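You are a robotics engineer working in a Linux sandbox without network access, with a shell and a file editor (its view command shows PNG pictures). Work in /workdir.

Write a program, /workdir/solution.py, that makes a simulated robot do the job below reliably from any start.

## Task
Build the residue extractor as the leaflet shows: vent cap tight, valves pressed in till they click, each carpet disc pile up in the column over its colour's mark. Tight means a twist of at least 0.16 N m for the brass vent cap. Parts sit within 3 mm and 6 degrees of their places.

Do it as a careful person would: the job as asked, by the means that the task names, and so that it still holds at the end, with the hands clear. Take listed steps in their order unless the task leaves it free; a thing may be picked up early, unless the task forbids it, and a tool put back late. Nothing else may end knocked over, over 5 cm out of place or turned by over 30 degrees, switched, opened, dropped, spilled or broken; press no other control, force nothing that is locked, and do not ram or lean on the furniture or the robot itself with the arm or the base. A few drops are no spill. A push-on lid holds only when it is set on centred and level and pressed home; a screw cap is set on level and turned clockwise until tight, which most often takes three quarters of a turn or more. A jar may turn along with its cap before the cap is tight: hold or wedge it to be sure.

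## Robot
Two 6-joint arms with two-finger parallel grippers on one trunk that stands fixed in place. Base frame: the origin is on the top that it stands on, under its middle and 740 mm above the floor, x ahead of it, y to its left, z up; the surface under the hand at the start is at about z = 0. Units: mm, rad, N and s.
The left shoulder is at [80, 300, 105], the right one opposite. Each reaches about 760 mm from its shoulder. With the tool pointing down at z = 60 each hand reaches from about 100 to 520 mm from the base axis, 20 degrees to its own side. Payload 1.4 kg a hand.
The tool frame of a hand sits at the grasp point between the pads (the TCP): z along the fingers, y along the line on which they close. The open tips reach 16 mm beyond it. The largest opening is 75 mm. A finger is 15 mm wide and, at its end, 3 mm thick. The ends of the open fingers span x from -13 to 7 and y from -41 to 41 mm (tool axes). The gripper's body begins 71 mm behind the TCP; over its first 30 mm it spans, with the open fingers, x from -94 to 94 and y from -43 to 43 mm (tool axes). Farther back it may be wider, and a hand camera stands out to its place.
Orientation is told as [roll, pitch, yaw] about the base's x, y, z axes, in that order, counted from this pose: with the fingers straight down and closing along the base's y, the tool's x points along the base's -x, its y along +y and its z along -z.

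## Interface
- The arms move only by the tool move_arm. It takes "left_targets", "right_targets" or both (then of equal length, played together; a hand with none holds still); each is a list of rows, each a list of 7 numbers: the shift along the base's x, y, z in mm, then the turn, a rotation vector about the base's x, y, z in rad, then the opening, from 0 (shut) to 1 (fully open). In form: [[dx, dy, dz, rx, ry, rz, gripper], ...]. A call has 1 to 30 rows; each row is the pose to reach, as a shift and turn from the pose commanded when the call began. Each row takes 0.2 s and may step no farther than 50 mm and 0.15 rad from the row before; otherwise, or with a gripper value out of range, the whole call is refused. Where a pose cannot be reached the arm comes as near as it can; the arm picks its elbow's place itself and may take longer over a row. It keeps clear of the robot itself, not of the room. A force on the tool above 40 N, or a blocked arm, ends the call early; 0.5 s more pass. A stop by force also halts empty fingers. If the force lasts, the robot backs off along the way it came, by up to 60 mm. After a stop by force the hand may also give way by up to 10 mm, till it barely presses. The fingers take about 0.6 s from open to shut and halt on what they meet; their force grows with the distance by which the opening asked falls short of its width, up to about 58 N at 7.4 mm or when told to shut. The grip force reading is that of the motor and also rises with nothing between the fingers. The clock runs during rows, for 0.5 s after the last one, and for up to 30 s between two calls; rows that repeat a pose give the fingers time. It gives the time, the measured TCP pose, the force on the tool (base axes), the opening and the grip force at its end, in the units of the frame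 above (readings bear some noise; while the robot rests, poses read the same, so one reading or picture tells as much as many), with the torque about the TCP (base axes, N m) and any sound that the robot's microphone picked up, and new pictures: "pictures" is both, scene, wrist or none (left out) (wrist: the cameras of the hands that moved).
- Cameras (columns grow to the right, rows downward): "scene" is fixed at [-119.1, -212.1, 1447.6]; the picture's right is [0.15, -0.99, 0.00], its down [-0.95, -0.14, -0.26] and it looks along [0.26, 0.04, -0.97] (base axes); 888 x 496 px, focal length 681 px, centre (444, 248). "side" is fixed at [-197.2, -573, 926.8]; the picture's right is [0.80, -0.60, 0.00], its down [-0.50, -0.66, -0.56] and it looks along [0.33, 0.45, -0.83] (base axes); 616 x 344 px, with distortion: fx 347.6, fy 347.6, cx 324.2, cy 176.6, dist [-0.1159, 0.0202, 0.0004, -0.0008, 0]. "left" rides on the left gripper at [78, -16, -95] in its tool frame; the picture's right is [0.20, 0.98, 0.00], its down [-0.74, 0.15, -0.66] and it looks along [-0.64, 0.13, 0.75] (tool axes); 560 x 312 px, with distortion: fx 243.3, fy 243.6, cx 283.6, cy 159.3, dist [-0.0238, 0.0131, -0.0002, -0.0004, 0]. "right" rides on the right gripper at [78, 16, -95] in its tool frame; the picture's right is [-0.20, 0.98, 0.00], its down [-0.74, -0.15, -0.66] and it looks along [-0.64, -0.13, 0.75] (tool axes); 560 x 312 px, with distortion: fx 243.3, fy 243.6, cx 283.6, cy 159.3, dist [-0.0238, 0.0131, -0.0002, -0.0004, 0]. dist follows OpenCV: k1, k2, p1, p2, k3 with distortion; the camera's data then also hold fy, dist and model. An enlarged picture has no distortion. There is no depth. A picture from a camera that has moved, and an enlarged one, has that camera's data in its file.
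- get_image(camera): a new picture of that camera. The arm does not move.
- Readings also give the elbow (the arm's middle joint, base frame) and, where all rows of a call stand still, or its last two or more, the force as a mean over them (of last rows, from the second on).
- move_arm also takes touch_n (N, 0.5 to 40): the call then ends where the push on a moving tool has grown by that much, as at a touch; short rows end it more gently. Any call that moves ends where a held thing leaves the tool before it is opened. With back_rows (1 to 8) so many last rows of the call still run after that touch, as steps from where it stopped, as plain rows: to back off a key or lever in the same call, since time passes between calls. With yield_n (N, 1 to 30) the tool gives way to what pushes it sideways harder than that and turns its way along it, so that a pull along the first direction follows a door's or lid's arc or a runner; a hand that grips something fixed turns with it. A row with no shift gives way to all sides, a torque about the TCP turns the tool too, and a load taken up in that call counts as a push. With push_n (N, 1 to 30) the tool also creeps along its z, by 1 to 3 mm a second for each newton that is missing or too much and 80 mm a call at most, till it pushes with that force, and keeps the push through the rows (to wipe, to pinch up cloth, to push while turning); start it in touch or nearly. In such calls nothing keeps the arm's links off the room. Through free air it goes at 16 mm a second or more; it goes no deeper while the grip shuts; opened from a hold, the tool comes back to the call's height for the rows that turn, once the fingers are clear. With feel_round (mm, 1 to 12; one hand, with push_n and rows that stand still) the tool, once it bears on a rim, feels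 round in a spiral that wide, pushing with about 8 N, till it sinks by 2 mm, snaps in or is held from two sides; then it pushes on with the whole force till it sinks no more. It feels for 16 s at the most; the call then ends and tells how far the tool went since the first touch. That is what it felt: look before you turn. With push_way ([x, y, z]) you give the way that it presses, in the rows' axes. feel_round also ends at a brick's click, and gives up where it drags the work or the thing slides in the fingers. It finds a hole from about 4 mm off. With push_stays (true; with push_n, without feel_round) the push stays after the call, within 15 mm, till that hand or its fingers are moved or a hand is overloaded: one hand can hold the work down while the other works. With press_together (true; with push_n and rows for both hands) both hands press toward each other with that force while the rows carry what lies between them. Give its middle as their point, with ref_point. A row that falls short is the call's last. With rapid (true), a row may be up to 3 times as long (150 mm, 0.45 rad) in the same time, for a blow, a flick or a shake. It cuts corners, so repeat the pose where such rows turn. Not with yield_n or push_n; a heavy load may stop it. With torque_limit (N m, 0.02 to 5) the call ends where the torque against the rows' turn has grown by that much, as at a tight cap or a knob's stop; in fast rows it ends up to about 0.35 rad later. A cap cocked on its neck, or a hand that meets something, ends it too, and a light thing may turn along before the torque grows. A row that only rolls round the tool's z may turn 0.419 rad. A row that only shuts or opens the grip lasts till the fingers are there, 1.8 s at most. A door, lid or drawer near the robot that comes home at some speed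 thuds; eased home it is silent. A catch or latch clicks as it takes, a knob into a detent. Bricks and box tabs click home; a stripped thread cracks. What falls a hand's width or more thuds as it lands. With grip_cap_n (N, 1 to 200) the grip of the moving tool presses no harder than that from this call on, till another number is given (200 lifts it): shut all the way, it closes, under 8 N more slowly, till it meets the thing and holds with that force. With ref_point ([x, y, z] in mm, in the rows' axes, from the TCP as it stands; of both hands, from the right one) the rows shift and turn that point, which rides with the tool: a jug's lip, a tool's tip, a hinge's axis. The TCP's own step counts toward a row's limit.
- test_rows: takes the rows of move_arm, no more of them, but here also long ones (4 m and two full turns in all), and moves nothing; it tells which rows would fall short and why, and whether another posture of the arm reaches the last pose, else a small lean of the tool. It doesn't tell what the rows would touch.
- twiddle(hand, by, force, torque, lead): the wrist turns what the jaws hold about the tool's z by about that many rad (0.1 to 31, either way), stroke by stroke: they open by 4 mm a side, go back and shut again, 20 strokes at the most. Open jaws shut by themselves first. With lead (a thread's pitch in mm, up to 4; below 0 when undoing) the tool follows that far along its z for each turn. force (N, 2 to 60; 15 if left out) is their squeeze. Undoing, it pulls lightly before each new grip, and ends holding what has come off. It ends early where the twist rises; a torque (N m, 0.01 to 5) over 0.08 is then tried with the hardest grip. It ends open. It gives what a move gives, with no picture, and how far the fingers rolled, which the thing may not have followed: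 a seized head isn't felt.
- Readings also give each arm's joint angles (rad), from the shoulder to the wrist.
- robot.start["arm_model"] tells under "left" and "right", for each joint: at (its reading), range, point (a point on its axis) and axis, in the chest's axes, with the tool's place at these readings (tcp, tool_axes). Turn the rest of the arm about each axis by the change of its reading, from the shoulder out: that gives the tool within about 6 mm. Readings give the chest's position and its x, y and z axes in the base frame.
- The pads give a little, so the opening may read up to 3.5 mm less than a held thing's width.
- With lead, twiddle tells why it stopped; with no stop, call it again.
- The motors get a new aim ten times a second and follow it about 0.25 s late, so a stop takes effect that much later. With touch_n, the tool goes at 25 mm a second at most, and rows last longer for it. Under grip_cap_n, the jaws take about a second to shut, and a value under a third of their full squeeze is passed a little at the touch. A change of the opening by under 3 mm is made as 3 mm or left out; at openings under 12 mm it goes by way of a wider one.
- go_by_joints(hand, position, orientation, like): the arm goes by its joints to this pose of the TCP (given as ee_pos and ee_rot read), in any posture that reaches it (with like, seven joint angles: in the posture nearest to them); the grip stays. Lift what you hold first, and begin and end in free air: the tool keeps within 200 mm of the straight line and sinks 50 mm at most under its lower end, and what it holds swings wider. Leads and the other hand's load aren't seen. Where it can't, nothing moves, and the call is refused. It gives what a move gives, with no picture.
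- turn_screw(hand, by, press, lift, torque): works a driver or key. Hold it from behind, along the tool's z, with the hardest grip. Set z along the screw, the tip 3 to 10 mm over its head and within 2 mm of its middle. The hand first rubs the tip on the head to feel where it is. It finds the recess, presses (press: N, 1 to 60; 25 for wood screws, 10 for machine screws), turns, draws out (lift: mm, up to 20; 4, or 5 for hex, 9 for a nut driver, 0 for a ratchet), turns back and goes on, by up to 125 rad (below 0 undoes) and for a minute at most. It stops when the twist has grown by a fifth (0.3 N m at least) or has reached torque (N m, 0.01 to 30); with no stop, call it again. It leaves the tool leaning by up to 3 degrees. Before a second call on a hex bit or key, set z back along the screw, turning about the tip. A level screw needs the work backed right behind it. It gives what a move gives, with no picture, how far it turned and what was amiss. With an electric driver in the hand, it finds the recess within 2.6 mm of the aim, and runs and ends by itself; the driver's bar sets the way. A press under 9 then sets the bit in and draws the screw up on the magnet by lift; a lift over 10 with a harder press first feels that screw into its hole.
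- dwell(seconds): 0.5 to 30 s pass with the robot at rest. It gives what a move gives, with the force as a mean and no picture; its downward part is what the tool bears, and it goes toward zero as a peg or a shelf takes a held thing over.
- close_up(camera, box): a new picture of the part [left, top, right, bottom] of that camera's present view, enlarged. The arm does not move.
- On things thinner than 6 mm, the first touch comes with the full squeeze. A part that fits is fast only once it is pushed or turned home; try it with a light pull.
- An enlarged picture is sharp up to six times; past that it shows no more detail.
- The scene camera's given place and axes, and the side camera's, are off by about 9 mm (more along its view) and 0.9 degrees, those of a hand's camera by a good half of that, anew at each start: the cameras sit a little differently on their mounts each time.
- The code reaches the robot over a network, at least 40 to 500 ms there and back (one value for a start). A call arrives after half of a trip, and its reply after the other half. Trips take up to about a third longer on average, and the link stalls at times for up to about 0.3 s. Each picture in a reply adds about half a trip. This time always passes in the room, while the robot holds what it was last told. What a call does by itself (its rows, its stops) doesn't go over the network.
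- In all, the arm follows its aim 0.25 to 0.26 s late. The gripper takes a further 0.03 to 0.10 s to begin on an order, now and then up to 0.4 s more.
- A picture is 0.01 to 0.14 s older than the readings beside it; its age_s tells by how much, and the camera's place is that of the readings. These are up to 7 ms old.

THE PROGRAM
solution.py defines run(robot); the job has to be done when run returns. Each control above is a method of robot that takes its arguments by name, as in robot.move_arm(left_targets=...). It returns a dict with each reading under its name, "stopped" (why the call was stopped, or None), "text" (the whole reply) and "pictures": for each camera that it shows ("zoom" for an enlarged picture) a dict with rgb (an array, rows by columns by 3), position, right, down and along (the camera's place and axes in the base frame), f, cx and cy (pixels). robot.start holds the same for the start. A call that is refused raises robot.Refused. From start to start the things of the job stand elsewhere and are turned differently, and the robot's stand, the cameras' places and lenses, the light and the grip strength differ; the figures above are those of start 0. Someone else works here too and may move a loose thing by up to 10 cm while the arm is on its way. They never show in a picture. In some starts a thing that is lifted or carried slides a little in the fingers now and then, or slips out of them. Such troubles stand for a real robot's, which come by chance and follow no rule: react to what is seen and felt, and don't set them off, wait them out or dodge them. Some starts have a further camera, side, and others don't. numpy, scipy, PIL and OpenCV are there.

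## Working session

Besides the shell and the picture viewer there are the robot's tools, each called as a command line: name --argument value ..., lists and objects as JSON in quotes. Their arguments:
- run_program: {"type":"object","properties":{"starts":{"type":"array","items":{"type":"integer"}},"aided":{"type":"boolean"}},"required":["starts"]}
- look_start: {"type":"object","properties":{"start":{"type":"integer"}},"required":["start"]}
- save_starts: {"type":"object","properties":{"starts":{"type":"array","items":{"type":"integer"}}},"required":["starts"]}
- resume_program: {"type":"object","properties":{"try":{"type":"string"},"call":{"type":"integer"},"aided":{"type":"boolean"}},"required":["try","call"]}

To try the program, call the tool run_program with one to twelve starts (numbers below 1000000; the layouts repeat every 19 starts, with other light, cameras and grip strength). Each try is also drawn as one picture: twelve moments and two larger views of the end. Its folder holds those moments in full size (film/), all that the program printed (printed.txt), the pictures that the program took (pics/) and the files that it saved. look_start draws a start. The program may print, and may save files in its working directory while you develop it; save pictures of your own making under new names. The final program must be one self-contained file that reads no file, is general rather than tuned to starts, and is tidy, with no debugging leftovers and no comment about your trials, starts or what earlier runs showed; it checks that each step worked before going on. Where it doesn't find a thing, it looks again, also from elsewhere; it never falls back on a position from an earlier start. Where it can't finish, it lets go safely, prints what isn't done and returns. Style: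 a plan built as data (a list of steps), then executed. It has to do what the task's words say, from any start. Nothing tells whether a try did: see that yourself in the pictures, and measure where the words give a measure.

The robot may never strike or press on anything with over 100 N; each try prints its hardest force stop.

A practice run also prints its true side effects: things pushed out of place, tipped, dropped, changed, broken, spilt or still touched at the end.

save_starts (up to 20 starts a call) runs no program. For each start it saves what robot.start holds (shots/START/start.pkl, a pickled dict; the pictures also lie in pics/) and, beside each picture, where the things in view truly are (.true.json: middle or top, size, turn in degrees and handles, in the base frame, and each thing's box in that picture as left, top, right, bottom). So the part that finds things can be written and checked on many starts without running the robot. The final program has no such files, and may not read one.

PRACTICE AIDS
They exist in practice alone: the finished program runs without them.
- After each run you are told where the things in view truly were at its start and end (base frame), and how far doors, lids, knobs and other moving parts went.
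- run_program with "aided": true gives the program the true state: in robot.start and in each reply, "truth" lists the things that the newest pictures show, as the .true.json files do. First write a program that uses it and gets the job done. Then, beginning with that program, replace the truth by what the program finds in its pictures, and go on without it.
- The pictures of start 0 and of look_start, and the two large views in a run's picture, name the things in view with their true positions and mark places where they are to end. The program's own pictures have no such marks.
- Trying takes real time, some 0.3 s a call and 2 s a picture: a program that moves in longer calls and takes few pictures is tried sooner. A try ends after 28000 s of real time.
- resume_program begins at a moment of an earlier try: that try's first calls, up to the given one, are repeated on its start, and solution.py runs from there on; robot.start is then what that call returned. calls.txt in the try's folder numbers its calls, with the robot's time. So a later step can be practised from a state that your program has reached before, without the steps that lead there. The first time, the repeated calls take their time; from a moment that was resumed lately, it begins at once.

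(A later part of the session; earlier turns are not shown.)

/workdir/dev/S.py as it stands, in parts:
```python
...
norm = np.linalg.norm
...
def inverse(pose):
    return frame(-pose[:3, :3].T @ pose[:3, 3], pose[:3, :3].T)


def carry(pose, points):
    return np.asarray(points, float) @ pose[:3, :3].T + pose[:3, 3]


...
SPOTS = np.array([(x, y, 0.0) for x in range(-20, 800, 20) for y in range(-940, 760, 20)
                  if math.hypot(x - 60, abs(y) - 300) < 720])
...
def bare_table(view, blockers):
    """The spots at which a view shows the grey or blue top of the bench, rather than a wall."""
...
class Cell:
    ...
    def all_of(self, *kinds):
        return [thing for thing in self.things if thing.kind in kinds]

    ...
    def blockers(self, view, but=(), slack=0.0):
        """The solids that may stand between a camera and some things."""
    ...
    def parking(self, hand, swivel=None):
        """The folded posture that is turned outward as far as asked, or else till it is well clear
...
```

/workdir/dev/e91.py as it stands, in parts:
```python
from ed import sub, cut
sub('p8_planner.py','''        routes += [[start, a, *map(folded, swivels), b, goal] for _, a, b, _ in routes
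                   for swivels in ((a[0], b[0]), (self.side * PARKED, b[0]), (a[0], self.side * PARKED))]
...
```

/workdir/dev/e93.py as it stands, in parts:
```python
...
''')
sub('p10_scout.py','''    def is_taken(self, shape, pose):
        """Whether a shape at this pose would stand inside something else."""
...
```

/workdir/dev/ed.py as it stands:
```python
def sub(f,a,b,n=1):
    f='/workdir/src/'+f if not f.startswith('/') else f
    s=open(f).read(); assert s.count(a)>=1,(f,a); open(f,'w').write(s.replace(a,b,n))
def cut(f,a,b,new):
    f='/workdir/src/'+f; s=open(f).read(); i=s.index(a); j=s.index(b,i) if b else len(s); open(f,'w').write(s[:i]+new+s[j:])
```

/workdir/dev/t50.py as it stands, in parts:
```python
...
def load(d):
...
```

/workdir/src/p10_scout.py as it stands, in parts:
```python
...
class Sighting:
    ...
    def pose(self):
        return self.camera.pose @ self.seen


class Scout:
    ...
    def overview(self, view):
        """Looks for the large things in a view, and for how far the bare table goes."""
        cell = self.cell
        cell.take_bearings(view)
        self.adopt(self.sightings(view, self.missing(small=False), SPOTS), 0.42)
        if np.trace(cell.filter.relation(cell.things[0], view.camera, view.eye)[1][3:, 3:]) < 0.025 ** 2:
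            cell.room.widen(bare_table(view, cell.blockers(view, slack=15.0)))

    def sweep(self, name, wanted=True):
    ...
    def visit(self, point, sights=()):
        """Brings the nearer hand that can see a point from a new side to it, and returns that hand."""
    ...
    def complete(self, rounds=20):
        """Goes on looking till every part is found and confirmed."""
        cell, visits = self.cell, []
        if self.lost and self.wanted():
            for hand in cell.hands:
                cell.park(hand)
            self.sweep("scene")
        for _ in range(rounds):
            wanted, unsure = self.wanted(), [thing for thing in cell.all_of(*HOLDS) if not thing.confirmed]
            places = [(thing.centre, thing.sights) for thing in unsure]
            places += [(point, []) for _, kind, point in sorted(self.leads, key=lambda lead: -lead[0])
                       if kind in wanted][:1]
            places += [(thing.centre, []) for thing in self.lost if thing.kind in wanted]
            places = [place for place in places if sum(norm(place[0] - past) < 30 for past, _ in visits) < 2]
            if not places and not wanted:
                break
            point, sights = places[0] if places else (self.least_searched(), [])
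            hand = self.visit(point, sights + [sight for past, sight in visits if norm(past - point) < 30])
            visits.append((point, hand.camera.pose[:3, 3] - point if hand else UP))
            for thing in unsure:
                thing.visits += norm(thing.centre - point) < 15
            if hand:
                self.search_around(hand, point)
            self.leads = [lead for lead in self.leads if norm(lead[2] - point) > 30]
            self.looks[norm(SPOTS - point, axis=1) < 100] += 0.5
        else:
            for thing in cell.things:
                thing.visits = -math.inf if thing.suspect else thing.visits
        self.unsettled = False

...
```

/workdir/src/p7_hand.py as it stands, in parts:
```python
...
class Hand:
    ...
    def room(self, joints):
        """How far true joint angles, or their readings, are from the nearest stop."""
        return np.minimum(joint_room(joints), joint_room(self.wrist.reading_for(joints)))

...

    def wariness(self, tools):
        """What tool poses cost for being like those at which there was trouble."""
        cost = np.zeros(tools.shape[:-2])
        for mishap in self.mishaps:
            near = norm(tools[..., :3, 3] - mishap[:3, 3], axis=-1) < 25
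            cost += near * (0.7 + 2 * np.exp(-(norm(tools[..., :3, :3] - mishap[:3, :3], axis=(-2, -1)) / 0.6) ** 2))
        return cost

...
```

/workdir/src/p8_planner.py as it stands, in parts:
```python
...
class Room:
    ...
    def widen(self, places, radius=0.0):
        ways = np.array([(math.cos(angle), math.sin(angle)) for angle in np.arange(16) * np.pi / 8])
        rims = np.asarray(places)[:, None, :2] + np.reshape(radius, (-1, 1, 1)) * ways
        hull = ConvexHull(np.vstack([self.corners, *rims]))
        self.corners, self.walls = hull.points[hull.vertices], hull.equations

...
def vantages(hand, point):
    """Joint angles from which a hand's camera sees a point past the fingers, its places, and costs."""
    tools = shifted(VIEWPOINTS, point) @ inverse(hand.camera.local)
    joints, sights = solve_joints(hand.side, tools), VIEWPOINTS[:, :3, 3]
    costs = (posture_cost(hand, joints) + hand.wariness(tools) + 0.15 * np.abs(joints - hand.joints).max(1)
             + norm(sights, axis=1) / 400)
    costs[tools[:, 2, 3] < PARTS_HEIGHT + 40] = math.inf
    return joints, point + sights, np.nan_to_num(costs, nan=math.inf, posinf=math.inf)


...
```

```bash
cd /workdir/dev; cat > e94.py <<'E'
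from ed import sub, cut
sub('p10_scout.py','''        """Looks for the large things in a view, and for how far the bare table goes."""''','''        """Looks for the large things in a view, and for how far the bare table goes; it ends behind the leaflet."""''')
sub('p10_scout.py','''            cell.room.widen(bare_table(view, cell.blockers(view, slack=15.0)))
''','''            spots = bare_table(view, cell.blockers(view, slack=15.0))
            for leaflet in cell.all_of("leaflet"):
                spots = spots[carry(inverse(leaflet.pose), spots)[:, 0] < 175]
            cell.room.widen(spots)
''')
sub('p10_scout.py','''            hand = self.visit(point, sights + [sight for past, sight in visits if norm(past - point) < 30])
''','''            self.looks[norm(SPOTS - point, axis=1) < 100] += 0.5
            hand = self.visit(point, sights + [sight for past, sight in visits if norm(past - point) < 30])
''')
sub('p10_scout.py','''            self.leads = [lead for lead in self.leads if norm(lead[2] - point) > 30]
            self.looks[norm(SPOTS - point, axis=1) < 100] += 0.5
''','''            self.leads = [lead for lead in self.leads if norm(lead[2] - point) > 30]
''')
sub('p7_hand.py','def wariness(self, tools):','def wariness(self, tools, reach=25.0):')
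sub('p7_hand.py','axis=-1) < 25\n','axis=-1) < reach\n')
sub('p8_planner.py','hand.wariness(tools)','hand.wariness(tools, 90.0)')
E
python e94.py; python build.py; cat t50.py; python - <<'E'
from d1 import *
import glob
for run in sorted(glob.glob('/workdir/runs/03[02]_*')):
    cps=sorted(glob.glob(run+'/cp/*.pkl'))
    J=pickle.load(open(cps[-1],'rb')); c=J.cell; s=int(run.split('start')[1])
    lf=c.all_of('leaflet'); 
    if not lf: print(s%19,'no leaflet'); continue
    k=np.c_[c.room.corners,np.zeros(len(c.room.corners))]; x=carry(inverse(lf[0].pose),k)[:,0]
    print('L',s%19,lf[0].pose[:3,3].round(),round(math.degrees(math.atan2(lf[0].pose[1,0],lf[0].pose[0,0]))),x.max().round(),[ (h.name,c.parking(h)[0].round(1)) for h in c.hands])
E
```

```text
from d1 import *
import d1,sys
from multiprocessing import Pool
NT=[0]
def permits(h,path,op):
    NT[0]+=1; return 0 if min(Space(h.cell,h,postures=[h.cell.parking(h.cell.other(h))]).gaps(q,op)[2] for q in path)>float(os.environ.get('GAP',5)) else math.inf
S.Hand.objection=permits
def load(d):
    lay=int(d.split('start')[1])%19
    if os.path.exists(d+'/scout.pkl'):
        s=pickle.load(open(d+'/scout.pkl','rb')); c=s.cell; s.unsettled=False
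        T=truth_of(lay); c.things=[t for t in c.things if t.kind not in('rack','lid','vial','column','disc')]
        for tt in T:
            k,p=truthpose(tt)
            if k=='valve': continue
            if k in RESTING_TILTS and tt['tilt']>60: p=shifted(resting(k,min(RESTING_TILTS[k],key=lambda x:abs(x-tt['tilt'])),np.radians(tt['yaw'])),np.array(tt['centre'])*[1,1,0])
            t=Thing(c.filter,k,p,[1]*3+[.01]*3); c.things.append(t)
            if k=='disc': t.pile=np.array(TINTS[tt['name'].split()[0]])
        return s
    s=pickle.load(open(sorted(glob.glob(d+'/cp/*.pkl'))[0],'rb')).scout
    for t in s.cell.all_of('cap'): t.put(shifted(resting('cap',0),t.centre*[1,1,0]),t.sigmas)
    return s
def setq(h,q): h.wrist.joints=h.wrist.reading_for(q); h.wrist.correct(np.zeros(30))
def dry(s,name):
    for h in s.cell.hands: h.mishaps=[]
    s.cell.room.widen([t.centre for t in s.cell.things if t.small],35)
    c=s.cell; F=Fitter(s); out=[]; NT[0]=0; t0=time.process_time(); n=0
    def pick(tr):
        setq(c.other(tr.hand),c.parking(c.other(tr.hand))); F.tr=tr
        out.append(f'{tr.thing.kind[:3]}{tr.hand.name[0].upper()}{"" if tr.final else "~"}{math.degrees(tr.grip.lean):.0f}:{tr.take.cost:.1f}+{tr.put.cost:.1f}')
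    def end(h,st): setq(h,solve_joints(h.side,st.above))
    def set_down(h,st): F.tr.thing.put(st.part,[1]*6); F.tr.thing.put(*settled(F.tr.thing)); end(h,st)
    def insert(h,seat,st): t=F.tr.thing; t.put(F.entry(seat,np.mean(seat.depths)),[1]*6,F.supports(seat)[-1]); F.filled[seat]=t; end(h,st); seat.snaps and F.fastened.add(seat)
    def reach(h,t,g,st): out.append(f'[{h.name[0].upper()}{math.degrees(g.lean):.0f}:{st.cost:.1f}]'); end(h,st); raise StopIteration
    F.porter.pick=pick; F.porter.set_down=set_down; F.insert=insert; F.porter.reach=reach; s.complete=lambda:0
    bs=F.best_stroke
    def best(cap): r=bs(cap); out.append(f'stroke{len(r[2])}'); return r
    F.best_stroke=best; bad=0
    for st in make_plan(PILES):
        for i in range(7):
            if st.is_done(F): break
            try: st.skill(F,st.seat); n+=1
            except StopIteration:
                F.fastened.add(st.seat); t=F.filled[st.seat]; t.put(F.entry(st.seat,11),[1]*6,t.parent)
            except Trouble as e:
                out.append(f'\n   !!{st.title}: {e} {[fmt(t) for t in F.candidates(st.seat)]}\n'); bad=1
                if st.skill is Fitter.install:
                    t=(F.candidates(st.seat) or [Thing(c.filter,st.seat.kind,np.eye(4),[1]*6)])[0]; t.put(F.entry(st.seat,np.mean(st.seat.depths)),[1]*6,F.supports(st.seat)[-1]); F.filled[st.seat]=t
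                else: F.fastened.add(st.seat)
        else: out.append('\n !!LOOP\n')
    return f'{name} trips {n} tests {NT[0]} cpu {time.process_time()-t0:.0f} '+' '.join(out)
def job(d):
    try: return dry(load(d),d.split('/')[-1]+f' L{int(d.split("start")[1])%19}')
    except Exception: return d+traceback.format_exc()[-700:]
if __name__=='__main__':
    for r in Pool(2).imap(job,[d for a in sys.argv[1:] for d in sorted(glob.glob(f'/workdir/runs/{a}*'))]): print(r,flush=True)
L 0 [517. -78.   1.] -1 235.0 [('left', np.float64(0.6)), ('right', np.float64(-0.6))]
L 3 [ 496. -159.    3.] -3 288.0 [('left', np.float64(0.6)), ('right', np.float64(-0.6))]
L 4 [ 515. -272.    1.] 0 206.0 [('left', np.float64(0.6)), ('right', np.float64(-1.1))]
L 7 [513.   3.   1.] 0 229.0 [('left', np.float64(0.6)), ('right', np.float64(-0.6))]
L 10 [ 498. -194.    2.] -4 295.0 [('left', np.float64(0.6)), ('right', np.float64(-0.6))]
L 12 [499. -40.   2.] -1 264.0 [('left', np.float64(0.6)), ('right', np.float64(-0.6))]
L 13 [503.  27.   1.] -4 305.0 [('left', np.float64(0.6)), ('right', np.float64(-0.6))]
L 14 [ 505. -328.    1.] 0 238.0 [('left', np.float64(0.6)), ('right', np.float64(-1.0))]
L 15 [ 529. -126.    1.] 1 207.0 [('left', np.float64(0.6)), ('right', np.float64(-0.6))]
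L 16 [ 518. -209.    1.] 0 207.0 [('left', np.float64(0.6)), ('right', np.float64(-0.6))]
L 17 [607. -88.   1.] 45 184.0 [('left', np.float64(0.2)), ('right', np.float64(-0.6))]
L 18 [ 513. -163.    2.] -4 275.0 [('left', np.float64(0.6)), ('right', np.float64(-0.6))]
L 1 [ 507. -170.    1.] 4 248.0 [('left', np.float64(0.6)), ('right', np.float64(-0.6))]
L 2 [ 509. -336.    1.] 0 191.0 [('left', np.float64(0.5)), ('right', np.float64(-1.1))]
L 3 [ 496. -159.    2.] -3 288.0 [('left', np.float64(0.6)), ('right', np.float64(-0.6))]
L 4 [ 514. -272.    1.] -1 238.0 [('left', np.float64(0.6)), ('right', np.float64(-1.1))]
L 5 [517. -49.   1.] 1 199.0 [('left', np.float64(0.6)), ('right', np.float64(-0.6))]
L 6 [ 508. -175.    2.] -5 224.0 [('left', np.float64(0.6)), ('right', np.float64(-0.6))]
L 8 [ 492. -155.    1.] 2 224.0 [('left', np.float64(0.6)), ('right', np.float64(-0.6))]
L 10 [ 497. -194.    1.] -4 291.0 [('left', np.float64(0.6)), ('right', np.float64(-0.6))]
L 11 [ 496. -420.    2.] -5 285.0 [('left', np.float64(0.6)), ('right', np.float64(-1.1))]
L 14 [ 505. -326.    1.] -1 244.0 [('left', np.float64(0.6)), ('right', np.float64(-1.0))]
L 16 [ 517. -210.    1.] -1 215.0 [('left', np.float64(0.6)), ('right', np.float64(-0.6))]
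L 17 [607. -90.   2.] 45 285.0 [('left', np.float64(0.6)), ('right', np.float64(-0.6))]
```

```bash
cd /workdir/dev; for d in ../runs/017_*; do s=${d##*start}; echo -n "$s:L$((s%19)) "; done; echo; GAP=-3 timeout 560 python t50.py 032_start286 032_start288 032_start289 032_start287 030_start278 030_start279 032_start296 032_start302 2>&1 | cut -c1-700
```

```text
190:L0 191:L1 192:L2 193:L3 194:L4 197:L7 199:L9 200:L10 201:L11 204:L14 207:L17 208:L18 
/workdir/runs/032_start286=PARTS_HEIGHT)
    ~~~~~~~~~~~^^^^^^^^^^^^^^^^^^^^^^^^^^^^^^^^^^
  File "/workdir/dev/S.py", line 1793, in travel
    hand.take_aim()
    ~~~~~~~~~~~~~^^
  File "/workdir/dev/S.py", line 1290, in take_aim
    self.cell.call("go_by_joints", hand=self.name, position=pose[:3, 3].tolist(),
    ~~~~~~~~~~~~~~^^^^^^^^^^^^^^^^^^^^^^^^^^^^^^^^^^^^^^^^^^^^^^^^^^^^^^^^^^^^^^^
                   orientation=angles.tolist(), like=posture.tolist())
                   ^^^^^^^^^^^^^^^^^^^^^^^^^^^^^^^^^^^^^^^^^^^^^^^^^^^
  File "/workdir/dev/S.py", line 1668, in call
    except self.robot.Refused as refusal:
           ^^^^^^^^^^
AttributeError: 'Cell' object has no attribute 'robot'. Did you mean: 'room'?

/workdir/runs/032_start288=PARTS_HEIGHT)
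    ~~~~~~~~~~~^^^^^^^^^^^^^^^^^^^^^^^^^^^^^^^^^^
  File "/workdir/dev/S.py", line 1793, in travel
    hand.take_aim()
    ~~~~~~~~~~~~~^^
  File "/workdir/dev/S.py", line 1290, in take_aim
    self.cell.call("go_by_joints", hand=self.name, position=pose[:3, 3].tolist(),
    ~~~~~~~~~~~~~~^^^^^^^^^^^^^^^^^^^^^^^^^^^^^^^^^^^^^^^^^^^^^^^^^^^^^^^^^^^^^^^
                   orientation=angles.tolist(), like=posture.tolist())
                   ^^^^^^^^^^^^^^^^^^^^^^^^^^^^^^^^^^^^^^^^^^^^^^^^^^^
  File "/workdir/dev/S.py", line 1668, in call
    except self.robot.Refused as refusal:
           ^^^^^^^^^^
AttributeError: 'Cell' object has no attribute 'robot'. Did you mean: 'room'?

032_start289 L4 trips 20 tests 201 cpu 30 capR24:0.0+0.0 stroke26 [R0:0.0] racR16:0.0+0.0 viaR16:0.0+0.1 viaR8:0.0+0.6 viaR16:0.0+0.7 viaR8:1.9+0.6 lidR0:0.1+0.2 valR48:0.1+2.0 valR72:0.1+2.2 valR64:0.3+2.9 valR72:0.5+2.8 colR40:0.0+0.0 colR40:0.0+0.7 colR64:0.0+1.4 colR80:0.4+2.4 disR24:0.0+2.0 disR~24:0.3+0.1 disR24:0.0+2.0 disR24:0.0+2.0 disR24:0.2+1.9
032_start287 L2 trips 21 tests 285 cpu 34 capR8:0.2+0.0 stroke26 [R0:0.0] racR16:0.0+0.0 viaR16:0.0+0.1 viaR8:0.0+0.6 viaR8:0.0+0.5 viaR8:0.6+0.6 lidR0:0.0+0.2 valR72:0.6+2.2 valR48:1.2+1.9 valR~104:0.0+0.1 valR56:0.1+1.3 valR~96:0.2+0.2 valR56:0.1+1.2 colR32:0.0+0.0 colR40:0.0+0.7 colR48:0.0+0.9 colR32:0.0+1.2 disR24:0.0+2.0 disR24:0.5+2.0 disR24:0.0+2.0 disR24:0.0+1.9
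/workdir/runs/030_start278=PARTS_HEIGHT)
    ~~~~~~~~~~~^^^^^^^^^^^^^^^^^^^^^^^^^^^^^^^^^^
  File "/workdir/dev/S.py", line 1793, in travel
    hand.take_aim()
    ~~~~~~~~~~~~~^^
  File "/workdir/dev/S.py", line 1290, in take_aim
    self.cell.call("go_by_joints", hand=self.name, position=pose[:3, 3].tolist(),
    ~~~~~~~~~~~~~~^^^^^^^^^^^^^^^^^^^^^^^^^^^^^^^^^^^^^^^^^^^^^^^^^^^^^^^^^^^^^^^
                   orientation=angles.tolist(), like=posture.tolist())
                   ^^^^^^^^^^^^^^^^^^^^^^^^^^^^^^^^^^^^^^^^^^^^^^^^^^^
  File "/workdir/dev/S.py", line 1668, in call
    except self.robot.Refused as refusal:
           ^^^^^^^^^^
AttributeError: 'Cell' object has no attribute 'robot'. Did you mean: 'room'?

030_start279 L13 trips 20 tests 205 cpu 22 capL40:0.0+0.6 stroke26 [R0:0.0] racR24:0.1+0.1 viaR16:0.0+0.1 viaL24:0.0+0.2 viaR32:0.2+0.2 viaR8:0.0+0.3 lidR8:0.1+0.1 valR48:0.2+1.9 valL72:0.4+2.0 valL72:0.1+3.3 valR~112:0.8+0.2 valR56:0.2+1.0 colR32:0.0+0.0 colL32:0.0+0.1 colL32:0.0+0.1 colR32:0.0+0.1 disR32:0.0+2.6 disR24:0.6+1.9 disR24:0.0+1.9 disR24:0.0+1.9
/workdir/runs/032_start296=PARTS_HEIGHT)
    ~~~~~~~~~~~^^^^^^^^^^^^^^^^^^^^^^^^^^^^^^^^^^
  File "/workdir/dev/S.py", line 1793, in travel
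    hand.take_aim()
    ~~~~~~~~~~~~~^^
  File "/workdir/dev/S.py", line 1290, in take_aim
    self.cell.call("go_by_joints", hand=self.name, position=pose[:3, 3].tolist(),
    ~~~~~~~~~~~~~~^^^^^^^^^^^^^^^^^^^^^^^^^^^^^^^^^^^^^^^^^^^^^^^^^^^^^^^^^^^^^^^
                   orientation=angles.tolist(), like=posture.tolist())
                   ^^^^^^^^^^^^^^^^^^^^^^^^^^^^^^^^^^^^^^^^^^^^^^^^^^^
  File "/workdir/dev/S.py", line 1668, in call
    except self.robot.Refused as refusal:
           ^^^^^^^^^^
AttributeError: 'Cell' object has no attribute 'robot'. Did you mean: 'room'?

032_start302 L17 trips 22 tests 50 cpu 35 capR24:0.0+0.0 stroke18 [R24:0.0] racR24:0.0+0.0 viaR16:0.0+0.1 viaR24:0.0+0.2 viaR24:0.1+0.4 viaR~64:1.1+0.7 viaR24:0.0+0.3 lidR40:0.0+0.0 valL72:0.1+1.8 valR80:0.0+2.1 valR88:0.3+2.4 valR~96:0.4+0.1 valR56:0.1+1.0 colR32:0.0+0.0 colR32:0.0+0.3 colR32:0.0+0.2 colR72:0.1+2.3 disR40:0.1+2.3 disR24:0.0+1.9 disR24:0.1+2.0 disR~136:0.0+1.6 disR72:0.0+3.7
```

```bash
cd /workdir/dev; sed -i 's/^S.Hand.objection=permits/S.Hand.objection=permits\nS.Cell.park=lambda c,h,s=None: setq(h,c.parking(h,s))/' t50.py; GAP=-3 timeout 560 python t50.py 032_start286 032_start288 030_start278 032_start296 032_start291 032_start299 2>&1 | cut -c1-700
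```

```text
032_start286 L1 trips 19 tests 614 cpu 35 capL40:1.4+0.6 stroke26 [R0:0.0] racR32:0.1+0.3 viaL16:0.0+0.2 viaR16:0.0+0.2 viaR24:0.0+0.3 
   !!put vial 4 into the rack: no vial was found []
 lidR16:0.1+0.0 valL48:0.1+1.9 valL~96:0.0+0.0 valR56:0.4+0.9 valL~96:0.1+0.1 valR56:0.2+0.9 valL64:3.7+1.6 colR32:0.0+0.0 colL32:0.1+0.1 colL32:0.0+0.1 colL40:0.0+0.3 disR24:0.0+2.0 disR24:0.0+1.9 
   !!put the red disc into its column: no disc was found []
 disR24:0.0+1.9
032_start288 L3 trips 22 tests 308 cpu 40 capL48:0.5+0.9 stroke26 [R0:0.0] racR16:0.0+0.0 viaR16:0.0+0.1 viaL40:0.0+0.3 viaR24:0.0+0.2 viaR16:0.0+0.1 lidR8:0.1+0.1 valR56:0.3+2.4 valL88:0.6+2.6 valL~96:0.0+0.1 valR56:0.1+1.1 valR~80:0.2+0.1 valR56:0.1+1.0 colR32:0.0+0.0 colR32:0.1+0.1 colL40:0.0+0.3 colR40:0.1+0.2 disR~136:0.3+1.7 disL48:0.1+3.2 disR24:0.1+1.8 disR24:0.0+1.9 disR24:0.2+1.9
030_start278 L12 trips 19 tests 211 cpu 21 capL40:0.0+0.6 stroke26 [R0:0.0] racR24:0.1+0.1 viaL16:0.0+0.2 viaR16:0.0+0.2 viaR24:0.0+0.3 
   !!put vial 4 into the rack: no vial was found []
 lidR16:0.1+0.0 valL72:0.0+1.8 valR72:0.6+1.9 valL80:0.2+2.3 valR~96:0.8+0.1 valR56:0.2+1.0 colR32:0.1+0.0 colR32:0.0+0.0 colR32:0.2+0.1 colR40:2.9+0.7 disR24:0.2+2.0 disR24:0.0+1.9 disR24:0.0+1.9 disL40:0.1+2.3
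032_start296 L11 trips 23 tests 489 cpu 49 capR24:1.0+0.2 stroke26 [R0:0.0] racR16:0.0+0.0 viaR16:0.0+0.1 viaR8:0.0+0.6 viaR8:0.0+0.5 viaR48:0.1+0.9 lidR0:0.1+0.2 valR72:0.3+2.2 valR~96:0.0+0.1 valR56:0.1+1.2 valL~112:0.1+0.5 valR56:0.2+1.3 valR~88:0.8+0.1 valR56:0.1+1.2 colR32:0.0+0.0 colR40:0.0+0.7 colR48:0.1+0.9 colR32:0.0+1.2 disR24:0.2+2.0 disR24:0.0+2.0 disR24:0.9+2.0 disR~8:0.0+0.0 disR24:0.0+1.9
032_start291 L6 trips 20 tests 200 cpu 22 capL40:0.0+0.6 stroke26 [R0:0.0] racR24:0.1+0.1 viaR16:0.0+0.2 viaR16:0.0+0.2 viaR16:0.0+0.3 viaR16:0.0+0.1 lidR16:0.1+0.0 valR64:0.2+1.4 valL48:0.0+2.1 valL88:0.1+2.6 valL72:0.6+1.9 colL32:0.0+0.0 colR32:0.0+0.0 colL40:0.2+0.1 colR40:0.0+0.1 disR24:1.8+2.0 disR24:0.0+1.9 disR~8:0.1+0.0 disR24:0.0+1.9 disR24:0.1+1.9
032_start299 L14 trips 21 tests 297 cpu 29 capR24:0.0+0.0 stroke26 [R0:0.0] racR24:0.0+0.0 viaR24:0.0+0.3 viaR8:0.0+0.7 viaR8:0.0+0.6 viaR24:0.0+0.3 lidR0:0.1+0.3 valL64:0.9+1.2 valR72:0.1+2.2 valR~96:0.8+0.0 valR56:0.2+1.3 valL~88:1.5+0.0 valR56:0.2+1.2 colR32:0.0+0.0 colR40:0.0+0.7 colR48:0.0+0.9 colR32:0.0+1.2 disR24:0.0+2.0 disR24:0.3+2.0 disR24:0.0+2.0 disR24:0.0+2.0
```

```bash
cd /workdir/runs; for d in 030_* 032_*; do s=${d##*start}; echo "$d L$((s%19)) $(grep -m1 ' missing ' $d/out.txt) $(grep -c ' BAD\|MISSING' $d/out.txt) troubles $(grep -c TROUBLE $d/out.txt) end $(tail -1 $d/out.txt)"; done; grep -h "MISSING\|BAD" 030_*/out.txt 032_*/out.txt | cut -c1-150
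```

```text
030_start266 L0 [181 296s] missing [] 6 troubles 1 end [1301 1802s] cpu 216.54 wall 3637.12
030_start269 L3 [165 317s] missing [] 12 troubles 7 end [2357 3602s] cpu 729.22 wall 6502.87
030_start270 L4 [251 432s] missing [] 12 troubles 6 end [1476 2316s] cpu 319.98 wall 4257.87
030_start273 L7 [250 510s] missing [valve vial] 6 troubles 0 end [1434 2571s] cpu 314.73 wall 4526.13
030_start276 L10 [186 352s] missing [] 11 troubles 3 end [1961 2613s] cpu 316.52 wall 4932.09
030_start278 L12 [309 455s] missing [vial] 2 troubles 2 end [1994 2356s] cpu 388.09 wall 4728.36
030_start279 L13 [154 271s] missing [] 0 troubles 1 end [1646 2144s] cpu 199.64 wall 4236.86
030_start280 L14 [119 252s] missing [] 3 troubles 7 end [2381 2668s] cpu 235.50 wall 6547.81
030_start281 L15 [162 222s] missing [] 0 troubles 0 end [1255 1566s] cpu 191.93 wall 3348.81
030_start282 L16 [135 207s] missing [] 10 troubles 7 end [2382 2583s] cpu 309.03 wall 4908.27
030_start283 L17 [184 274s] missing [] 2 troubles 8 end [1420 1776s] cpu 215.51 wall 3501.29
030_start284 L18 [220 351s] missing [] 9 troubles 1 end [1625 1907s] cpu 231.57 wall 3906.15
032_start286 L1 [271 441s] missing [disc vial] 2 troubles 6 end [2737 2234s] cpu 354.81 wall 5994.64
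032_start287 L2 [186 327s] missing [] 1 troubles 0 end [1680 2109s] cpu 261.37 wall 4272.07
032_start288 L3 [111 223s] missing [] 10 troubles 6 end [3303 2768s] cpu 366.50 wall 5808.05
032_start289 L4 [196 446s] missing [] 14 troubles 8 end [2455 3777s] cpu 476.10 wall 6704.85
032_start290 L5 [115 192s] missing [] 0 troubles 0 end [1443 1666s] cpu 199.56 wall 3708.77
032_start291 L6 [107 227s] missing [] 10 troubles 0 end [1345 1691s] cpu 202.95 wall 3482.76
032_start293 L8 [90 197s] missing [] 1 troubles 0 end [1597 1948s] cpu 224.33 wall 4129.94
032_start295 L10 [152 259s] missing [] 12 troubles 0 end [1751 1837s] cpu 271.17 wall 3915.81
032_start296 L11 [163 334s] missing [] 11 troubles 5 end [2069 3500s] cpu 422.32 wall 5392.36
032_start299 L14 [194 312s] missing [] 1 troubles 1 end [1610 1771s] cpu 253.27 wall 3809.90
032_start301 L16 [159 343s] missing [] 7 troubles 3 end [1942 2675s] cpu 303.75 wall 4978.17
032_start302 L17 [228 425s] missing [] 2 troubles 14 end [1985 3047s] cpu 394.92 wall 5196.04
[181 296s]   BAD blue carpet disc [206.00 -507.00 7.00] 0 err [-7.6 -3.7 -1. ] 0.22 conf True blue
[181 296s]   BAD collecting vial [134.00 -425.00 28.00] 0 err [-6.8 -3.6 -0.1] 0.67 conf True 
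[181 296s]   BAD yellow carpet disc [401.00 -402.00 10.00] 27 err [-6.5 -5.7 -2.5] 32.81 conf True yellow
[181 296s]   BAD red carpet disc [454.00 -411.00 7.00] 0 err [-5.4 -5.5 -1. ] 0.13 conf True red
[181 296s]   BAD collecting vial [244.00 -337.00 28.00] 0 err [-6. -2.  0.] 0.31 conf True 
[181 296s]   BAD green carpet disc [420.00 -458.00 7.00] 0 err [-5.7 -5.6 -1. ] 0.10 conf True green
[165 317s]   BAD orange vial rack [378.00 -32.00 31.00] 0 err [-2.9 -6.5  0.6] 0.01 conf True 
[165 317s]   BAD white extractor lid [425.00 -286.00 21.00] 0 err [-6.3 -7.7 -0.5] 0.03 conf True 
[165 317s]   BAD collecting vial [508.00 -495.00 28.00] 0 err [-9.8 -8.7 -0. ] 0.28 conf True 
[165 317s]   BAD blue carpet disc [410.00 -442.00 7.00] 180 err [-7.8 -8.5 -0. ] 0.59 conf True dark
[165 317s]   BAD collecting vial [121.00 -144.00 28.00] 0 err [-6.7 -4.3 -0.1] 0.21 conf True 
[165 317s]   BAD filter column [450.00 74.00 34.00] 0 err [-2.2 -6.3 -1.5] 0.21 conf True 
[165 317s]   BAD yellow carpet disc [161.00 -423.00 7.00] 0 err [-8.7 -6.  -0.9] 0.13 conf True yellow
[165 317s]   BAD collecting vial [503.00 -447.00 28.00] 0 err [-7.7 -9.2 -0. ] 0.55 conf True 
[165 317s]   BAD red carpet disc [147.00 -471.00 7.00] 0 err [-9.  -5.9 -0.9] 0.07 conf True red
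[165 317s]   BAD collecting vial [444.00 -122.00 28.00] 0 err [-4.6 -7.4 -0.1] 0.44 conf True 
[165 317s]   BAD filter column [212.00 118.00 42.00] 0 err [ 3.8 -4.5 -9. ] 0.38 conf True 
[165 317s]   BAD green carpet disc [202.00 -393.00 7.00] 0 err [-8.  -6.1 -1. ] 0.05 conf True green
[251 432s]   BAD orange vial rack [390.00 -235.00 31.00] 0 err [-6.6 -3.4  0.5] 0.01 conf True 
[251 432s]   BAD white extractor lid [444.00 -455.00 21.00] 0 err [-6.5 -4.2 -0.5] 0.03 conf True 
[251 432s]   BAD collecting vial [433.00 -589.00 28.00] 0 err [-8.  -5.4 -0.1] 0.29 conf True 
[251 432s]   BAD blue carpet disc [440.00 -677.00 7.00] 0 err [-7.8 -5.6 -1. ] 0.15 conf True blue
[251 432s]   BAD yellow carpet disc [143.00 -383.00 7.00] 0 err [-6.9 -3.2 -1. ] 0.08 conf True yellow
[251 432s]   BAD collecting vial [135.00 -487.00 28.00] 0 err [-7.9 -3.7  0.1] 0.61 conf True 
[251 432s]   BAD filter column [93.00 -140.00 11.00] 83 err [-6.   1.1  0.6] 100.64 conf True 
[251 432s]   BAD red carpet disc [235.00 -702.00 7.00] 0 err [-8.6 -5.3 -1. ] 0.42 conf True red
[251 432s]   BAD filter column [176.00 7.00 11.00] 83 err [-5.   0.1  1.5] 57.03 conf True 
[251 432s]   BAD green carpet disc [374.00 -449.00 7.00] 0 err [-7.1 -3.2 -1. ] 0.12 conf True green
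[251 432s]   BAD teal flow valve [457.00 -86.00 10.00] 90 err [-5.2 -3.4 -0.4] 1.06 conf True 
[251 432s]   BAD teal flow valve [135.00 -57.00 10.00] 90 err [-5.   0.3 -0.5] 89.43 conf True 
[250 510s]   BAD collecting vial [133.00 -193.00 28.00] 0 err [ 331.6 -147.3   -0. ] 0.52 conf True 
[250 510s]   BAD collecting vial [184.00 -95.00 28.00] 0 err [ 280.6 -245.3   -0. ] 0.52 conf True 
[250 510s]   BAD filter column [155.00 352.00 34.00] 0 err [-3.2  5.8 -1.5] 0.89 conf True 
[250 510s]   BAD red carpet disc [224.00 -366.00 11.00] 33 err [-3.   1.4 -4.8] 39.24 conf False 
[250 510s]   BAD filter column [210.00 374.00 34.00] 0 err [-2.3  6.  -1.5] 0.91 conf True 
[250 510s]   BAD green carpet disc [180.00 -190.00 7.00] 0 err [102.1 -90.4  -0.9] 0.21 conf True blue
[186 352s]   BAD orange vial rack [442.00 -125.00 31.00] 0 err [-6.2 -1.4  0.5] 0.08 conf True 
[186 352s]   BAD white extractor lid [399.00 -394.00 21.00] 0 err [-7.4 -2.  -0.5] 0.05 conf True 
[186 352s]   BAD collecting vial [137.00 -106.00 28.00] 0 err [-6.   1.4  0.1] 0.36 conf True 
[186 352s]   BAD blue carpet disc [256.00 -437.00 7.00] 180 err [-9.1 -0.3  0. ] 0.55 conf True dark
[186 352s]   BAD collecting vial [84.00 -559.00 28.00] 0 err [-10.6   2.1   0. ] 0.26 conf True 
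[186 352s]   BAD yellow carpet disc [207.00 -599.00 7.00] 0 err [-10.4  -0.1  -1. ] 0.34 conf True yellow
[186 352s]   BAD collecting vial [311.00 -598.00 28.00] 0 err [-10.5  -1.1  -0. ] 0.37 conf True 
[186 352s]   BAD red carpet disc [146.00 -364.00 7.00] 0 err [-8.3  2.4 -1.1] 0.22 conf True red
[186 352s]   BAD collecting vial [124.00 -131.00 11.00] 90 err [-5.5  2.9  0.1] 89.14 conf True 
[186 352s]   BAD green carpet disc [453.00 -556.00 7.00] 0 err [-9.2 -2.8 -1. ] 0.17 conf True green
[186 352s]   BAD teal flow valve [371.00 -175.00 10.00] 90 err [-6.  -0.8 -0.4] 0.87 conf True 
[309 455s]   BAD filter column [300.00 203.00 19.00] 83 err [-0.   0.9 -0. ] 77.72 conf True 
[309 455s]   BAD collecting vial [152.00 -390.00 28.00] 0 err [201.8 -52.9   0. ] 0.21 conf True 
[119 252s]   BAD filter column [503.00 -20.00 34.00] 0 err [ 5.3  2.5 -1.5] 0.44 conf True 
[119 252s]   BAD yellow carpet disc [268.00 -634.00 15.00] 0 err [ 6.2 -2.4 -1.3] 9.66 conf True yellow
[119 252s]   BAD teal flow valve [235.00 19.00 11.00] 96 err [3.  0.8 1.3] 66.77 conf True 
[135 207s]   BAD white extractor lid [434.00 -349.00 21.00] 0 err [ 6.6  4.  -0.6] 0.04 conf True 
[135 207s]   BAD collecting vial [329.00 -425.00 28.00] 0 err [7.6 3.6 0.1] 0.44 conf True 
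[135 207s]   BAD filter column [361.00 -5.00 34.00] 0 err [ 5.5  3.2 -1.4] 0.21 conf True 
[135 207s]   BAD blue carpet disc [359.00 -314.00 7.00] 0 err [ 6.5  3.1 -1. ] 0.05 conf True blue
[135 207s]   BAD collecting vial [312.00 -586.00 28.00] 0 err [7.9 3.  0. ] 0.08 conf True 
[135 207s]   BAD yellow carpet disc [410.00 -575.00 7.00] 0 err [ 7.9  3.6 -1. ] 0.29 conf True yellow
[135 207s]   BAD red carpet disc [114.00 -380.00 7.00] 0 err [ 6.4  1.4 -1. ] 0.12 conf True red
[135 207s]   BAD collecting vial [547.00 -478.00 28.00] 0 err [ 7.8  3.9 -0. ] 0.20 conf True 
[135 207s]   BAD green carpet disc [152.00 -581.00 7.00] 0 err [ 8.   1.7 -1. ] 0.26 conf True green
[135 207s]   BAD teal flow valve [468.00 96.00 10.00] 90 err [ 4.5  4.7 -0.5] 0.47 conf True 
[184 274s]   BAD filter column [190.00 42.00 13.00] 87 err [-2.4 -0.2 -1.6] 90.96 conf True 
[184 274s]   BAD green carpet disc [731.00 -336.00 15.00] 0 err [ -90.4 -203.9   -9. ] 0.30 conf True blue
[220 351s]   BAD filter column [478.00 155.00 34.00] 0 err [ 1.9 -5.7 -1.5] 0.12 conf True 
[220 351s]   BAD blue carpet disc [336.00 -500.00 7.00] 0 err [-6.3 -4.8 -1.1] 0.11 conf True blue
[220 351s]   BAD collecting vial [456.00 -399.00 28.00] 0 err [-5.4 -6.   0. ] 0.71 conf True 
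[220 351s]   BAD filter column [472.00 255.00 34.00] 0 err [ 3.5 -5.4 -1.5] 0.32 conf True 
[220 351s]   BAD yellow carpet disc [282.00 -379.00 7.00] 0 err [-5.  -4.1 -1. ] 0.18 conf True yellow
[220 351s]   BAD collecting vial [124.00 -477.00 28.00] 0 err [-6.2 -2.2  0. ] 0.38 conf True 
[220 351s]   BAD filter column [446.00 128.00 12.00] 83 err [ 1.7 -5.3 -0.9] 82.40 conf True 
[220 351s]   BAD green carpet disc [261.00 -521.00 7.00] 0 err [-6.7 -4.8 -0.9] 0.08 conf True green
[220 351s]   BAD teal flow valve [271.00 165.00 17.00] 90 err [ 3.3 -3.1  1. ] 90.67 conf True 
[271 441s]   BAD collecting vial [130.00 -394.00 28.00] 0 err [157.3 118.4  -0. ] 0.35 conf True 
[271 441s]   BAD red carpet disc [143.00 -348.00 7.00] 0 err [ -9.4 186.7  -1. ] 0.03 conf True yellow
[186 327s]   BAD teal flow valve [199.00 -72.00 11.00] 96 err [-1.3 -0.6 -0.5] 92.71 conf True 
[111 223s]   BAD orange vial rack [378.00 -32.00 31.00] 0 err [ 0.1 -6.7  0.6] 0.01 conf True 
[111 223s]   BAD white extractor lid [425.00 -286.00 21.00] 0 err [-3.4 -8.6 -0.5] 0.01 conf True 
[111 223s]   BAD collecting vial [508.00 -495.00 28.00] 0 err [-6.3 -9.4  0. ] 0.50 conf True 
[111 223s]   BAD blue carpet disc [410.00 -442.00 7.00] 180 err [-5.4 -8.5 -0. ] 0.49 conf True dark
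[111 223s]   BAD filter column [450.00 74.00 34.00] 0 err [ 0.5 -6.  -1.6] 0.19 conf True 
[111 223s]   BAD yellow carpet disc [161.00 -423.00 7.00] 0 err [-5.6 -5.5 -1. ] 0.13 conf True yellow
[111 223s]   BAD collecting vial [503.00 -447.00 28.00] 0 err [ -4.5 -10.    0. ] 0.87 conf True 
[111 223s]   BAD red carpet disc [147.00 -471.00 7.00] 0 err [-6.  -5.  -1.1] 0.34 conf True red
[111 223s]   BAD collecting vial [444.00 -122.00 28.00] 0 err [-1.3 -7.4  0. ] 0.09 conf True 
[111 223s]   BAD green carpet disc [202.00 -393.00 7.00] 0 err [-5.5 -6.3 -0.9] 0.23 conf True green
[196 446s]   BAD orange vial rack [390.00 -235.00 31.00] 0 err [-7.4 -4.2  0.5] 0.01 conf True 
[196 446s]   BAD white extractor lid [444.00 -455.00 21.00] 0 err [-7.6 -5.7 -0.5] 0.03 conf True 
[196 446s]   BAD collecting vial [433.00 -589.00 28.00] 0 err [-9.5 -5.7 -0.1] 0.73 conf True 
[196 446s]   BAD blue carpet disc [440.00 -677.00 7.00] 0 err [-9.4 -5.8 -1. ] 0.28 conf True blue
[196 446s]   BAD collecting vial [186.00 -192.00 28.00] 0 err [-7.1 -1.8 -0.1] 0.65 conf True 
[196 446s]   BAD yellow carpet disc [143.00 -383.00 7.00] 0 err [-8.4 -3.6 -1. ] 0.44 conf True yellow
[196 446s]   BAD collecting vial [135.00 -487.00 28.00] 0 err [-8.7 -3.9 -0.1] 0.18 conf True 
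[196 446s]   BAD filter column [93.00 -140.00 11.00] 83 err [-5.9 -0.4  0.4] 100.01 conf True 
[196 446s]   BAD red carpet disc [235.00 -702.00 7.00] 0 err [-9.8 -5.1 -1. ] 0.18 conf True red
[196 446s]   BAD collecting vial [141.00 -293.00 28.00] 0 err [-6.8 -2.   0.1] 0.73 conf True 
[196 446s]   BAD filter column [176.00 7.00 11.00] 83 err [-4.5 -0.7  0.9] 59.04 conf True 
[196 446s]   BAD green carpet disc [374.00 -449.00 7.00] 0 err [-8.  -4.7 -1. ] 0.30 conf True green
[196 446s]   BAD teal flow valve [457.00 -86.00 10.00] 90 err [-5.1 -4.6 -0.4] 0.92 conf True 
[196 446s]   BAD teal flow valve [135.00 -57.00 10.00] 90 err [-5.  -0.3 -0.4] 89.78 conf True 
[107 227s]   BAD orange vial rack [441.00 31.00 31.00] 0 err [ 7.4 -7.8  0.5] 0.01 conf True 
[107 227s]   BAD white extractor lid [435.00 -205.00 21.00] 0 err [ 2.8 -7.8 -0.5] 0.02 conf True 
[107 227s]   BAD collecting vial [462.00 -440.00 28.00] 0 err [-2.  -9.6  0. ] 0.16 conf True 
[107 227s]   BAD filter column [230.00 265.00 34.00] 0 err [14.6 -3.3 -1.5] 0.54 conf True 
[107 227s]   BAD filter column [211.00 146.00 42.00] 0 err [11.5 -3.  -1.3] 1.03 conf True 
[107 227s]   BAD collecting vial [309.00 -269.00 28.00] 0 err [ 0.8 -6.  -0. ] 0.26 conf True 
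[107 227s]   BAD filter column [375.00 -28.00 34.00] 0 err [ 6.9 -6.6 -1.4] 0.27 conf True 
[107 227s]   BAD collecting vial [428.00 -351.00 28.00] 0 err [-0.7 -8.5 -0.2] 0.82 conf True 
[107 227s]   BAD filter column [145.00 126.00 42.00] 0 err [10.6 -1.4 -1.1] 0.75 conf True 
[107 227s]   BAD teal flow valve [485.00 200.00 10.00] 90 err [11.4 -8.8 -0.6] 1.68 conf True 
[90 197s]   BAD red carpet disc [162.00 -401.00 7.00] 0 err [-3.4 -3.1 -5.5] 2.93 conf True red
[152 259s]   BAD orange vial rack [442.00 -125.00 31.00] 0 err [-6.4 -1.   0.5] 0.03 conf True 
[152 259s]   BAD white extractor lid [399.00 -394.00 21.00] 0 err [-7.  -2.  -0.5] 0.02 conf True 
[152 259s]   BAD collecting vial [137.00 -106.00 28.00] 0 err [-6.7  1.4  0.1] 0.42 conf True 
[152 259s]   BAD blue carpet disc [256.00 -437.00 7.00] 180 err [-8.7 -0.9  0. ] 0.30 conf True blue
[152 259s]   BAD collecting vial [84.00 -559.00 28.00] 0 err [-10.5   1.1   0.1] 0.51 conf True 
[152 259s]   BAD yellow carpet disc [207.00 -599.00 7.00] 0 err [-10.1  -0.6  -1. ] 0.29 conf True yellow
[152 259s]   BAD collecting vial [311.00 -598.00 28.00] 0 err [-10.   -1.7  -0.1] 0.53 conf True 
[152 259s]   BAD filter column [64.00 -79.00 34.00] 0 err [-5.4  3.2 -1.4] 0.13 conf True 
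[152 259s]   BAD red carpet disc [146.00 -364.00 7.00] 0 err [-8.   0.6 -1. ] 0.28 conf True red
[152 259s]   BAD collecting vial [124.00 -131.00 11.00] 90 err [-5.4  2.2 -0. ] 89.31 conf True 
[152 259s]   BAD green carpet disc [453.00 -556.00 7.00] 0 err [-9.  -2.4 -1. ] 0.24 conf True green
[152 259s]   BAD teal flow valve [371.00 -175.00 10.00] 90 err [-6.  -0.8 -0.6] 0.41 conf True 
[163 334s]   BAD orange vial rack [423.00 -260.00 31.00] 0 err [-6.3 -3.1  0.6] 0.01 conf True 
[163 334s]   BAD white extractor lid [441.00 -474.00 21.00] 0 err [-6.  -3.5 -0.5] 0.02 conf True 
[163 334s]   BAD collecting vial [562.00 -671.00 28.00] 0 err [-7.8 -5.9  0. ] 0.90 conf True 
[163 334s]   BAD blue carpet disc [347.00 -621.00 15.00] 0 err [-8.7 -2.7  0.8] 4.35 conf True blue
[163 334s]   BAD collecting vial [326.00 -565.00 28.00] 0 err [-7.8 -3.3 -0. ] 0.47 conf True 
[163 334s]   BAD yellow carpet disc [208.00 -502.00 7.00] 0 err [-7.4 -1.7 -1. ] 0.10 conf True yellow
[163 334s]   BAD collecting vial [75.00 -544.00 28.00] 0 err [-7.7 -0.7 -0. ] 0.51 conf True 
[163 334s]   BAD red carpet disc [129.00 -425.00 7.00] 0 err [-7.2 -0.7 -1. ] 0.28 conf True red
[163 334s]   BAD collecting vial [130.00 -563.00 28.00] 0 err [-8.  -1.6 -0. ] 0.56 conf True 
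[163 334s]   BAD green carpet disc [366.00 -417.00 7.00] 0 err [-6.1 -2.9 -1. ] 0.12 conf True green
[163 334s]   BAD teal flow valve [162.00 -372.00 10.00] 90 err [-7.  -0.4 -0.4] 0.05 conf True 
[194 312s]   BAD teal flow valve [235.00 19.00 11.00] 96 err [1. 0. 2.] 66.70 conf True 
[159 343s]   BAD white extractor lid [434.00 -349.00 21.00] 0 err [ 5.6  3.3 -0.6] 0.01 conf True 
[159 343s]   BAD collecting vial [329.00 -425.00 28.00] 0 err [6.4 2.7 0. ] 0.35 conf True 
[159 343s]   BAD blue carpet disc [359.00 -314.00 7.00] 0 err [ 5.8  3.  -0.9] 0.43 conf True blue
[159 343s]   BAD collecting vial [312.00 -586.00 28.00] 0 err [6.7 2.2 0. ] 0.88 conf True 
[159 343s]   BAD yellow carpet disc [410.00 -575.00 7.00] 0 err [ 8.   2.7 -1. ] 0.30 conf True yellow
[159 343s]   BAD collecting vial [547.00 -478.00 28.00] 0 err [ 6.1  3.3 -0.1] 0.18 conf True 
[159 343s]   BAD green carpet disc [152.00 -581.00 7.00] 0 err [ 7.4  1.2 -1. ] 0.04 conf True green
[228 425s]   BAD filter column [190.00 42.00 13.00] 87 err [-3.1 -0.1 -0.3] 90.21 conf True 
[228 425s]   BAD green carpet disc [731.00 -336.00 15.00] 0 err [ -93.2 -206.    -9. ] 0.08 conf True blue
```

```bash
cd /workdir/runs; grep "=====\|TROUBLE\|PICK\| complete\|SKIP" 032_start286/out.txt | cut -c1-110 | awk '{printf "%s\n",$0}' | sed -n 1,22p; grep "sightings" 032_start286/out.txt | grep "@\[1[2-5].,-3[3-9]" | cut -c1-150 | head -20; sed -n 1,400p 032_start286/out.txt | grep "visit\|sweep" | cut -c1-100 | head -50
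```

```text
[88 176s]   complete
[271 441s] ===== set the vent cap on cpu 151.51
[271 441s]   PICK left cap@[362,322,8] final lean 32 h 10 cost 0.90 0.36
[406 563s] ===== screw the vent cap tight cpu 162.47
[467 708s] ===== put the rack into the tank cpu 165.58
[467 708s]   PICK right rack@[407,119,31] final lean 32 h 53 cost 0.12 0.26
[513 764s] ===== put vial 1 into the rack cpu 170.11
[513 764s]   PICK left vial@[170,-88,28] final lean 16 h 45 cost 0.00 0.09
[555 818s] ===== put vial 2 into the rack cpu 173.66
[555 818s]   PICK right vial@[458,-338,28] final lean 16 h 45 cost 0.00 0.20
[601 886s] ===== put vial 3 into the rack cpu 179.52
[601 886s]   PICK right vial@[288,-274,28] final lean 24 h 45 cost 0.00 0.19
[641 950s] ===== put vial 4 into the rack cpu 184.72
[641 950s]   complete
[865 1094s]   PICK right vial@[131,-393,28] to T[ 180. -120.    0.]z[0. 0. 1.] lean 8 h 45 cost 0.10 0.02
[883 1146s] ===== put vial 4 into the rack cpu 218.46
[883 1146s]   PICK left vial@[178,-123,28] final lean 24 h 45 cost 0.00 0.24
[934 1205s] ===== put the lid on cpu 223.51
[934 1205s]   PICK right lid@[419,-105,20] final lean 16 h 22.50 cost 0.11 0.04
[967 1254s] ===== set valve 1 into its port cpu 228.14
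[967 1254s]   PICK left valve@[238,113,9] final lean 48 h 23 cost 0.13 1.90
[1012 1318s] ===== set valve 2 into its port cpu 231.39
[670 1003s]     sightings disc0.55@[145,-347] disc0.35@[144,-345]
[683 1025s]     sightings vial0.49@[123,-412] vial0.45@[122,-414] vial0.41@[131,-396] vial0.38@[129,-398] vial0.34@[134,-390]
[719 1094s]     sightings vial0.66@[132,-392] vial0.61@[132,-391]
[6 36s]   sweep scene <(3156,)>
[42 103s]   sweep scene <(3156,)>
[88 176s]   visit [157.79 197.19  32.5 ] [[-146.04 -257.13 1040.74]]
[96 193s]   sweep right <(3156,)>
[100 193s]   visit [290.04 344.41  32.5 ] [[-278.29 -404.35 1040.77]]
[108 215s]   sweep left <(3156,)>
[110 215s]   visit [378.98 256.06  40.48] [[-367.27 -315.38 1032.77]]
[115 222s]   sweep left <(3156,)>
[117 222s]   visit [ 450.71 -433.5     6.  ] [[-437.63  374.75 1067.34]]
[124 237s]   sweep right <(3156,)>
[128 237s]   visit [ 287.96 -276.6    28.  ] [[-274.91  217.49 1045.32]]
[132 245s]   sweep right <(3156,)>
[136 245s]   visit [  85.86 -193.2    28.05] []
[142 262s]   sweep left <(3156,)>
[146 262s]   visit [ 694.01 -454.56   11.1 ] []
[152 277s]   sweep right <(3156,)>
[155 277s]   visit [ 423.65 -490.2    10.49] []
[159 283s]   sweep right <(3156,)>
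[161 283s]   visit [275.75 178.66  36.75] []
[167 296s]   sweep left <(3156,)>
[172 296s]   visit [223.24 233.19  36.85] []
[176 304s]   sweep left <(3156,)>
[180 304s]   visit [ 550.2  -490.29   10.47] []
[186 318s]   sweep right <(3156,)>
[188 318s]   visit [280.87 245.3   36.89] []
[194 331s]   sweep left <(3156,)>
[199 331s]   visit [224.67 238.73  34.87] [[-92.86 -76.71 229.23]]
[203 340s]   sweep left <(3156,)>
[206 340s]   visit [ 515.09 -490.39   10.56] []
[212 353s]   sweep right <(3156,)>
[214 353s]   visit [298.19 133.24  12.53] []
[220 364s]   sweep left <(3156,)>
[224 364s]   visit [ 583.96 -489.99   10.47] []
[230 378s]   sweep right <(3156,)>
[232 378s]   visit [330.8  245.95  36.87] []
[238 389s]   sweep left <(3156,)>
[244 389s]   visit [273.8  242.07  35.96] [[-114.93  -41.77  231.97]]
[248 400s]   sweep left <(3156,)>
[250 400s]   visit [420. -80.  15.] []
[256 416s]   sweep right <(3156,)>
[258 416s]   visit [ 60. 360.  15.] []
[264 433s]   sweep right <(3156,)>
[267 433s]   visit [236.24 -57.66  16.17] []
```

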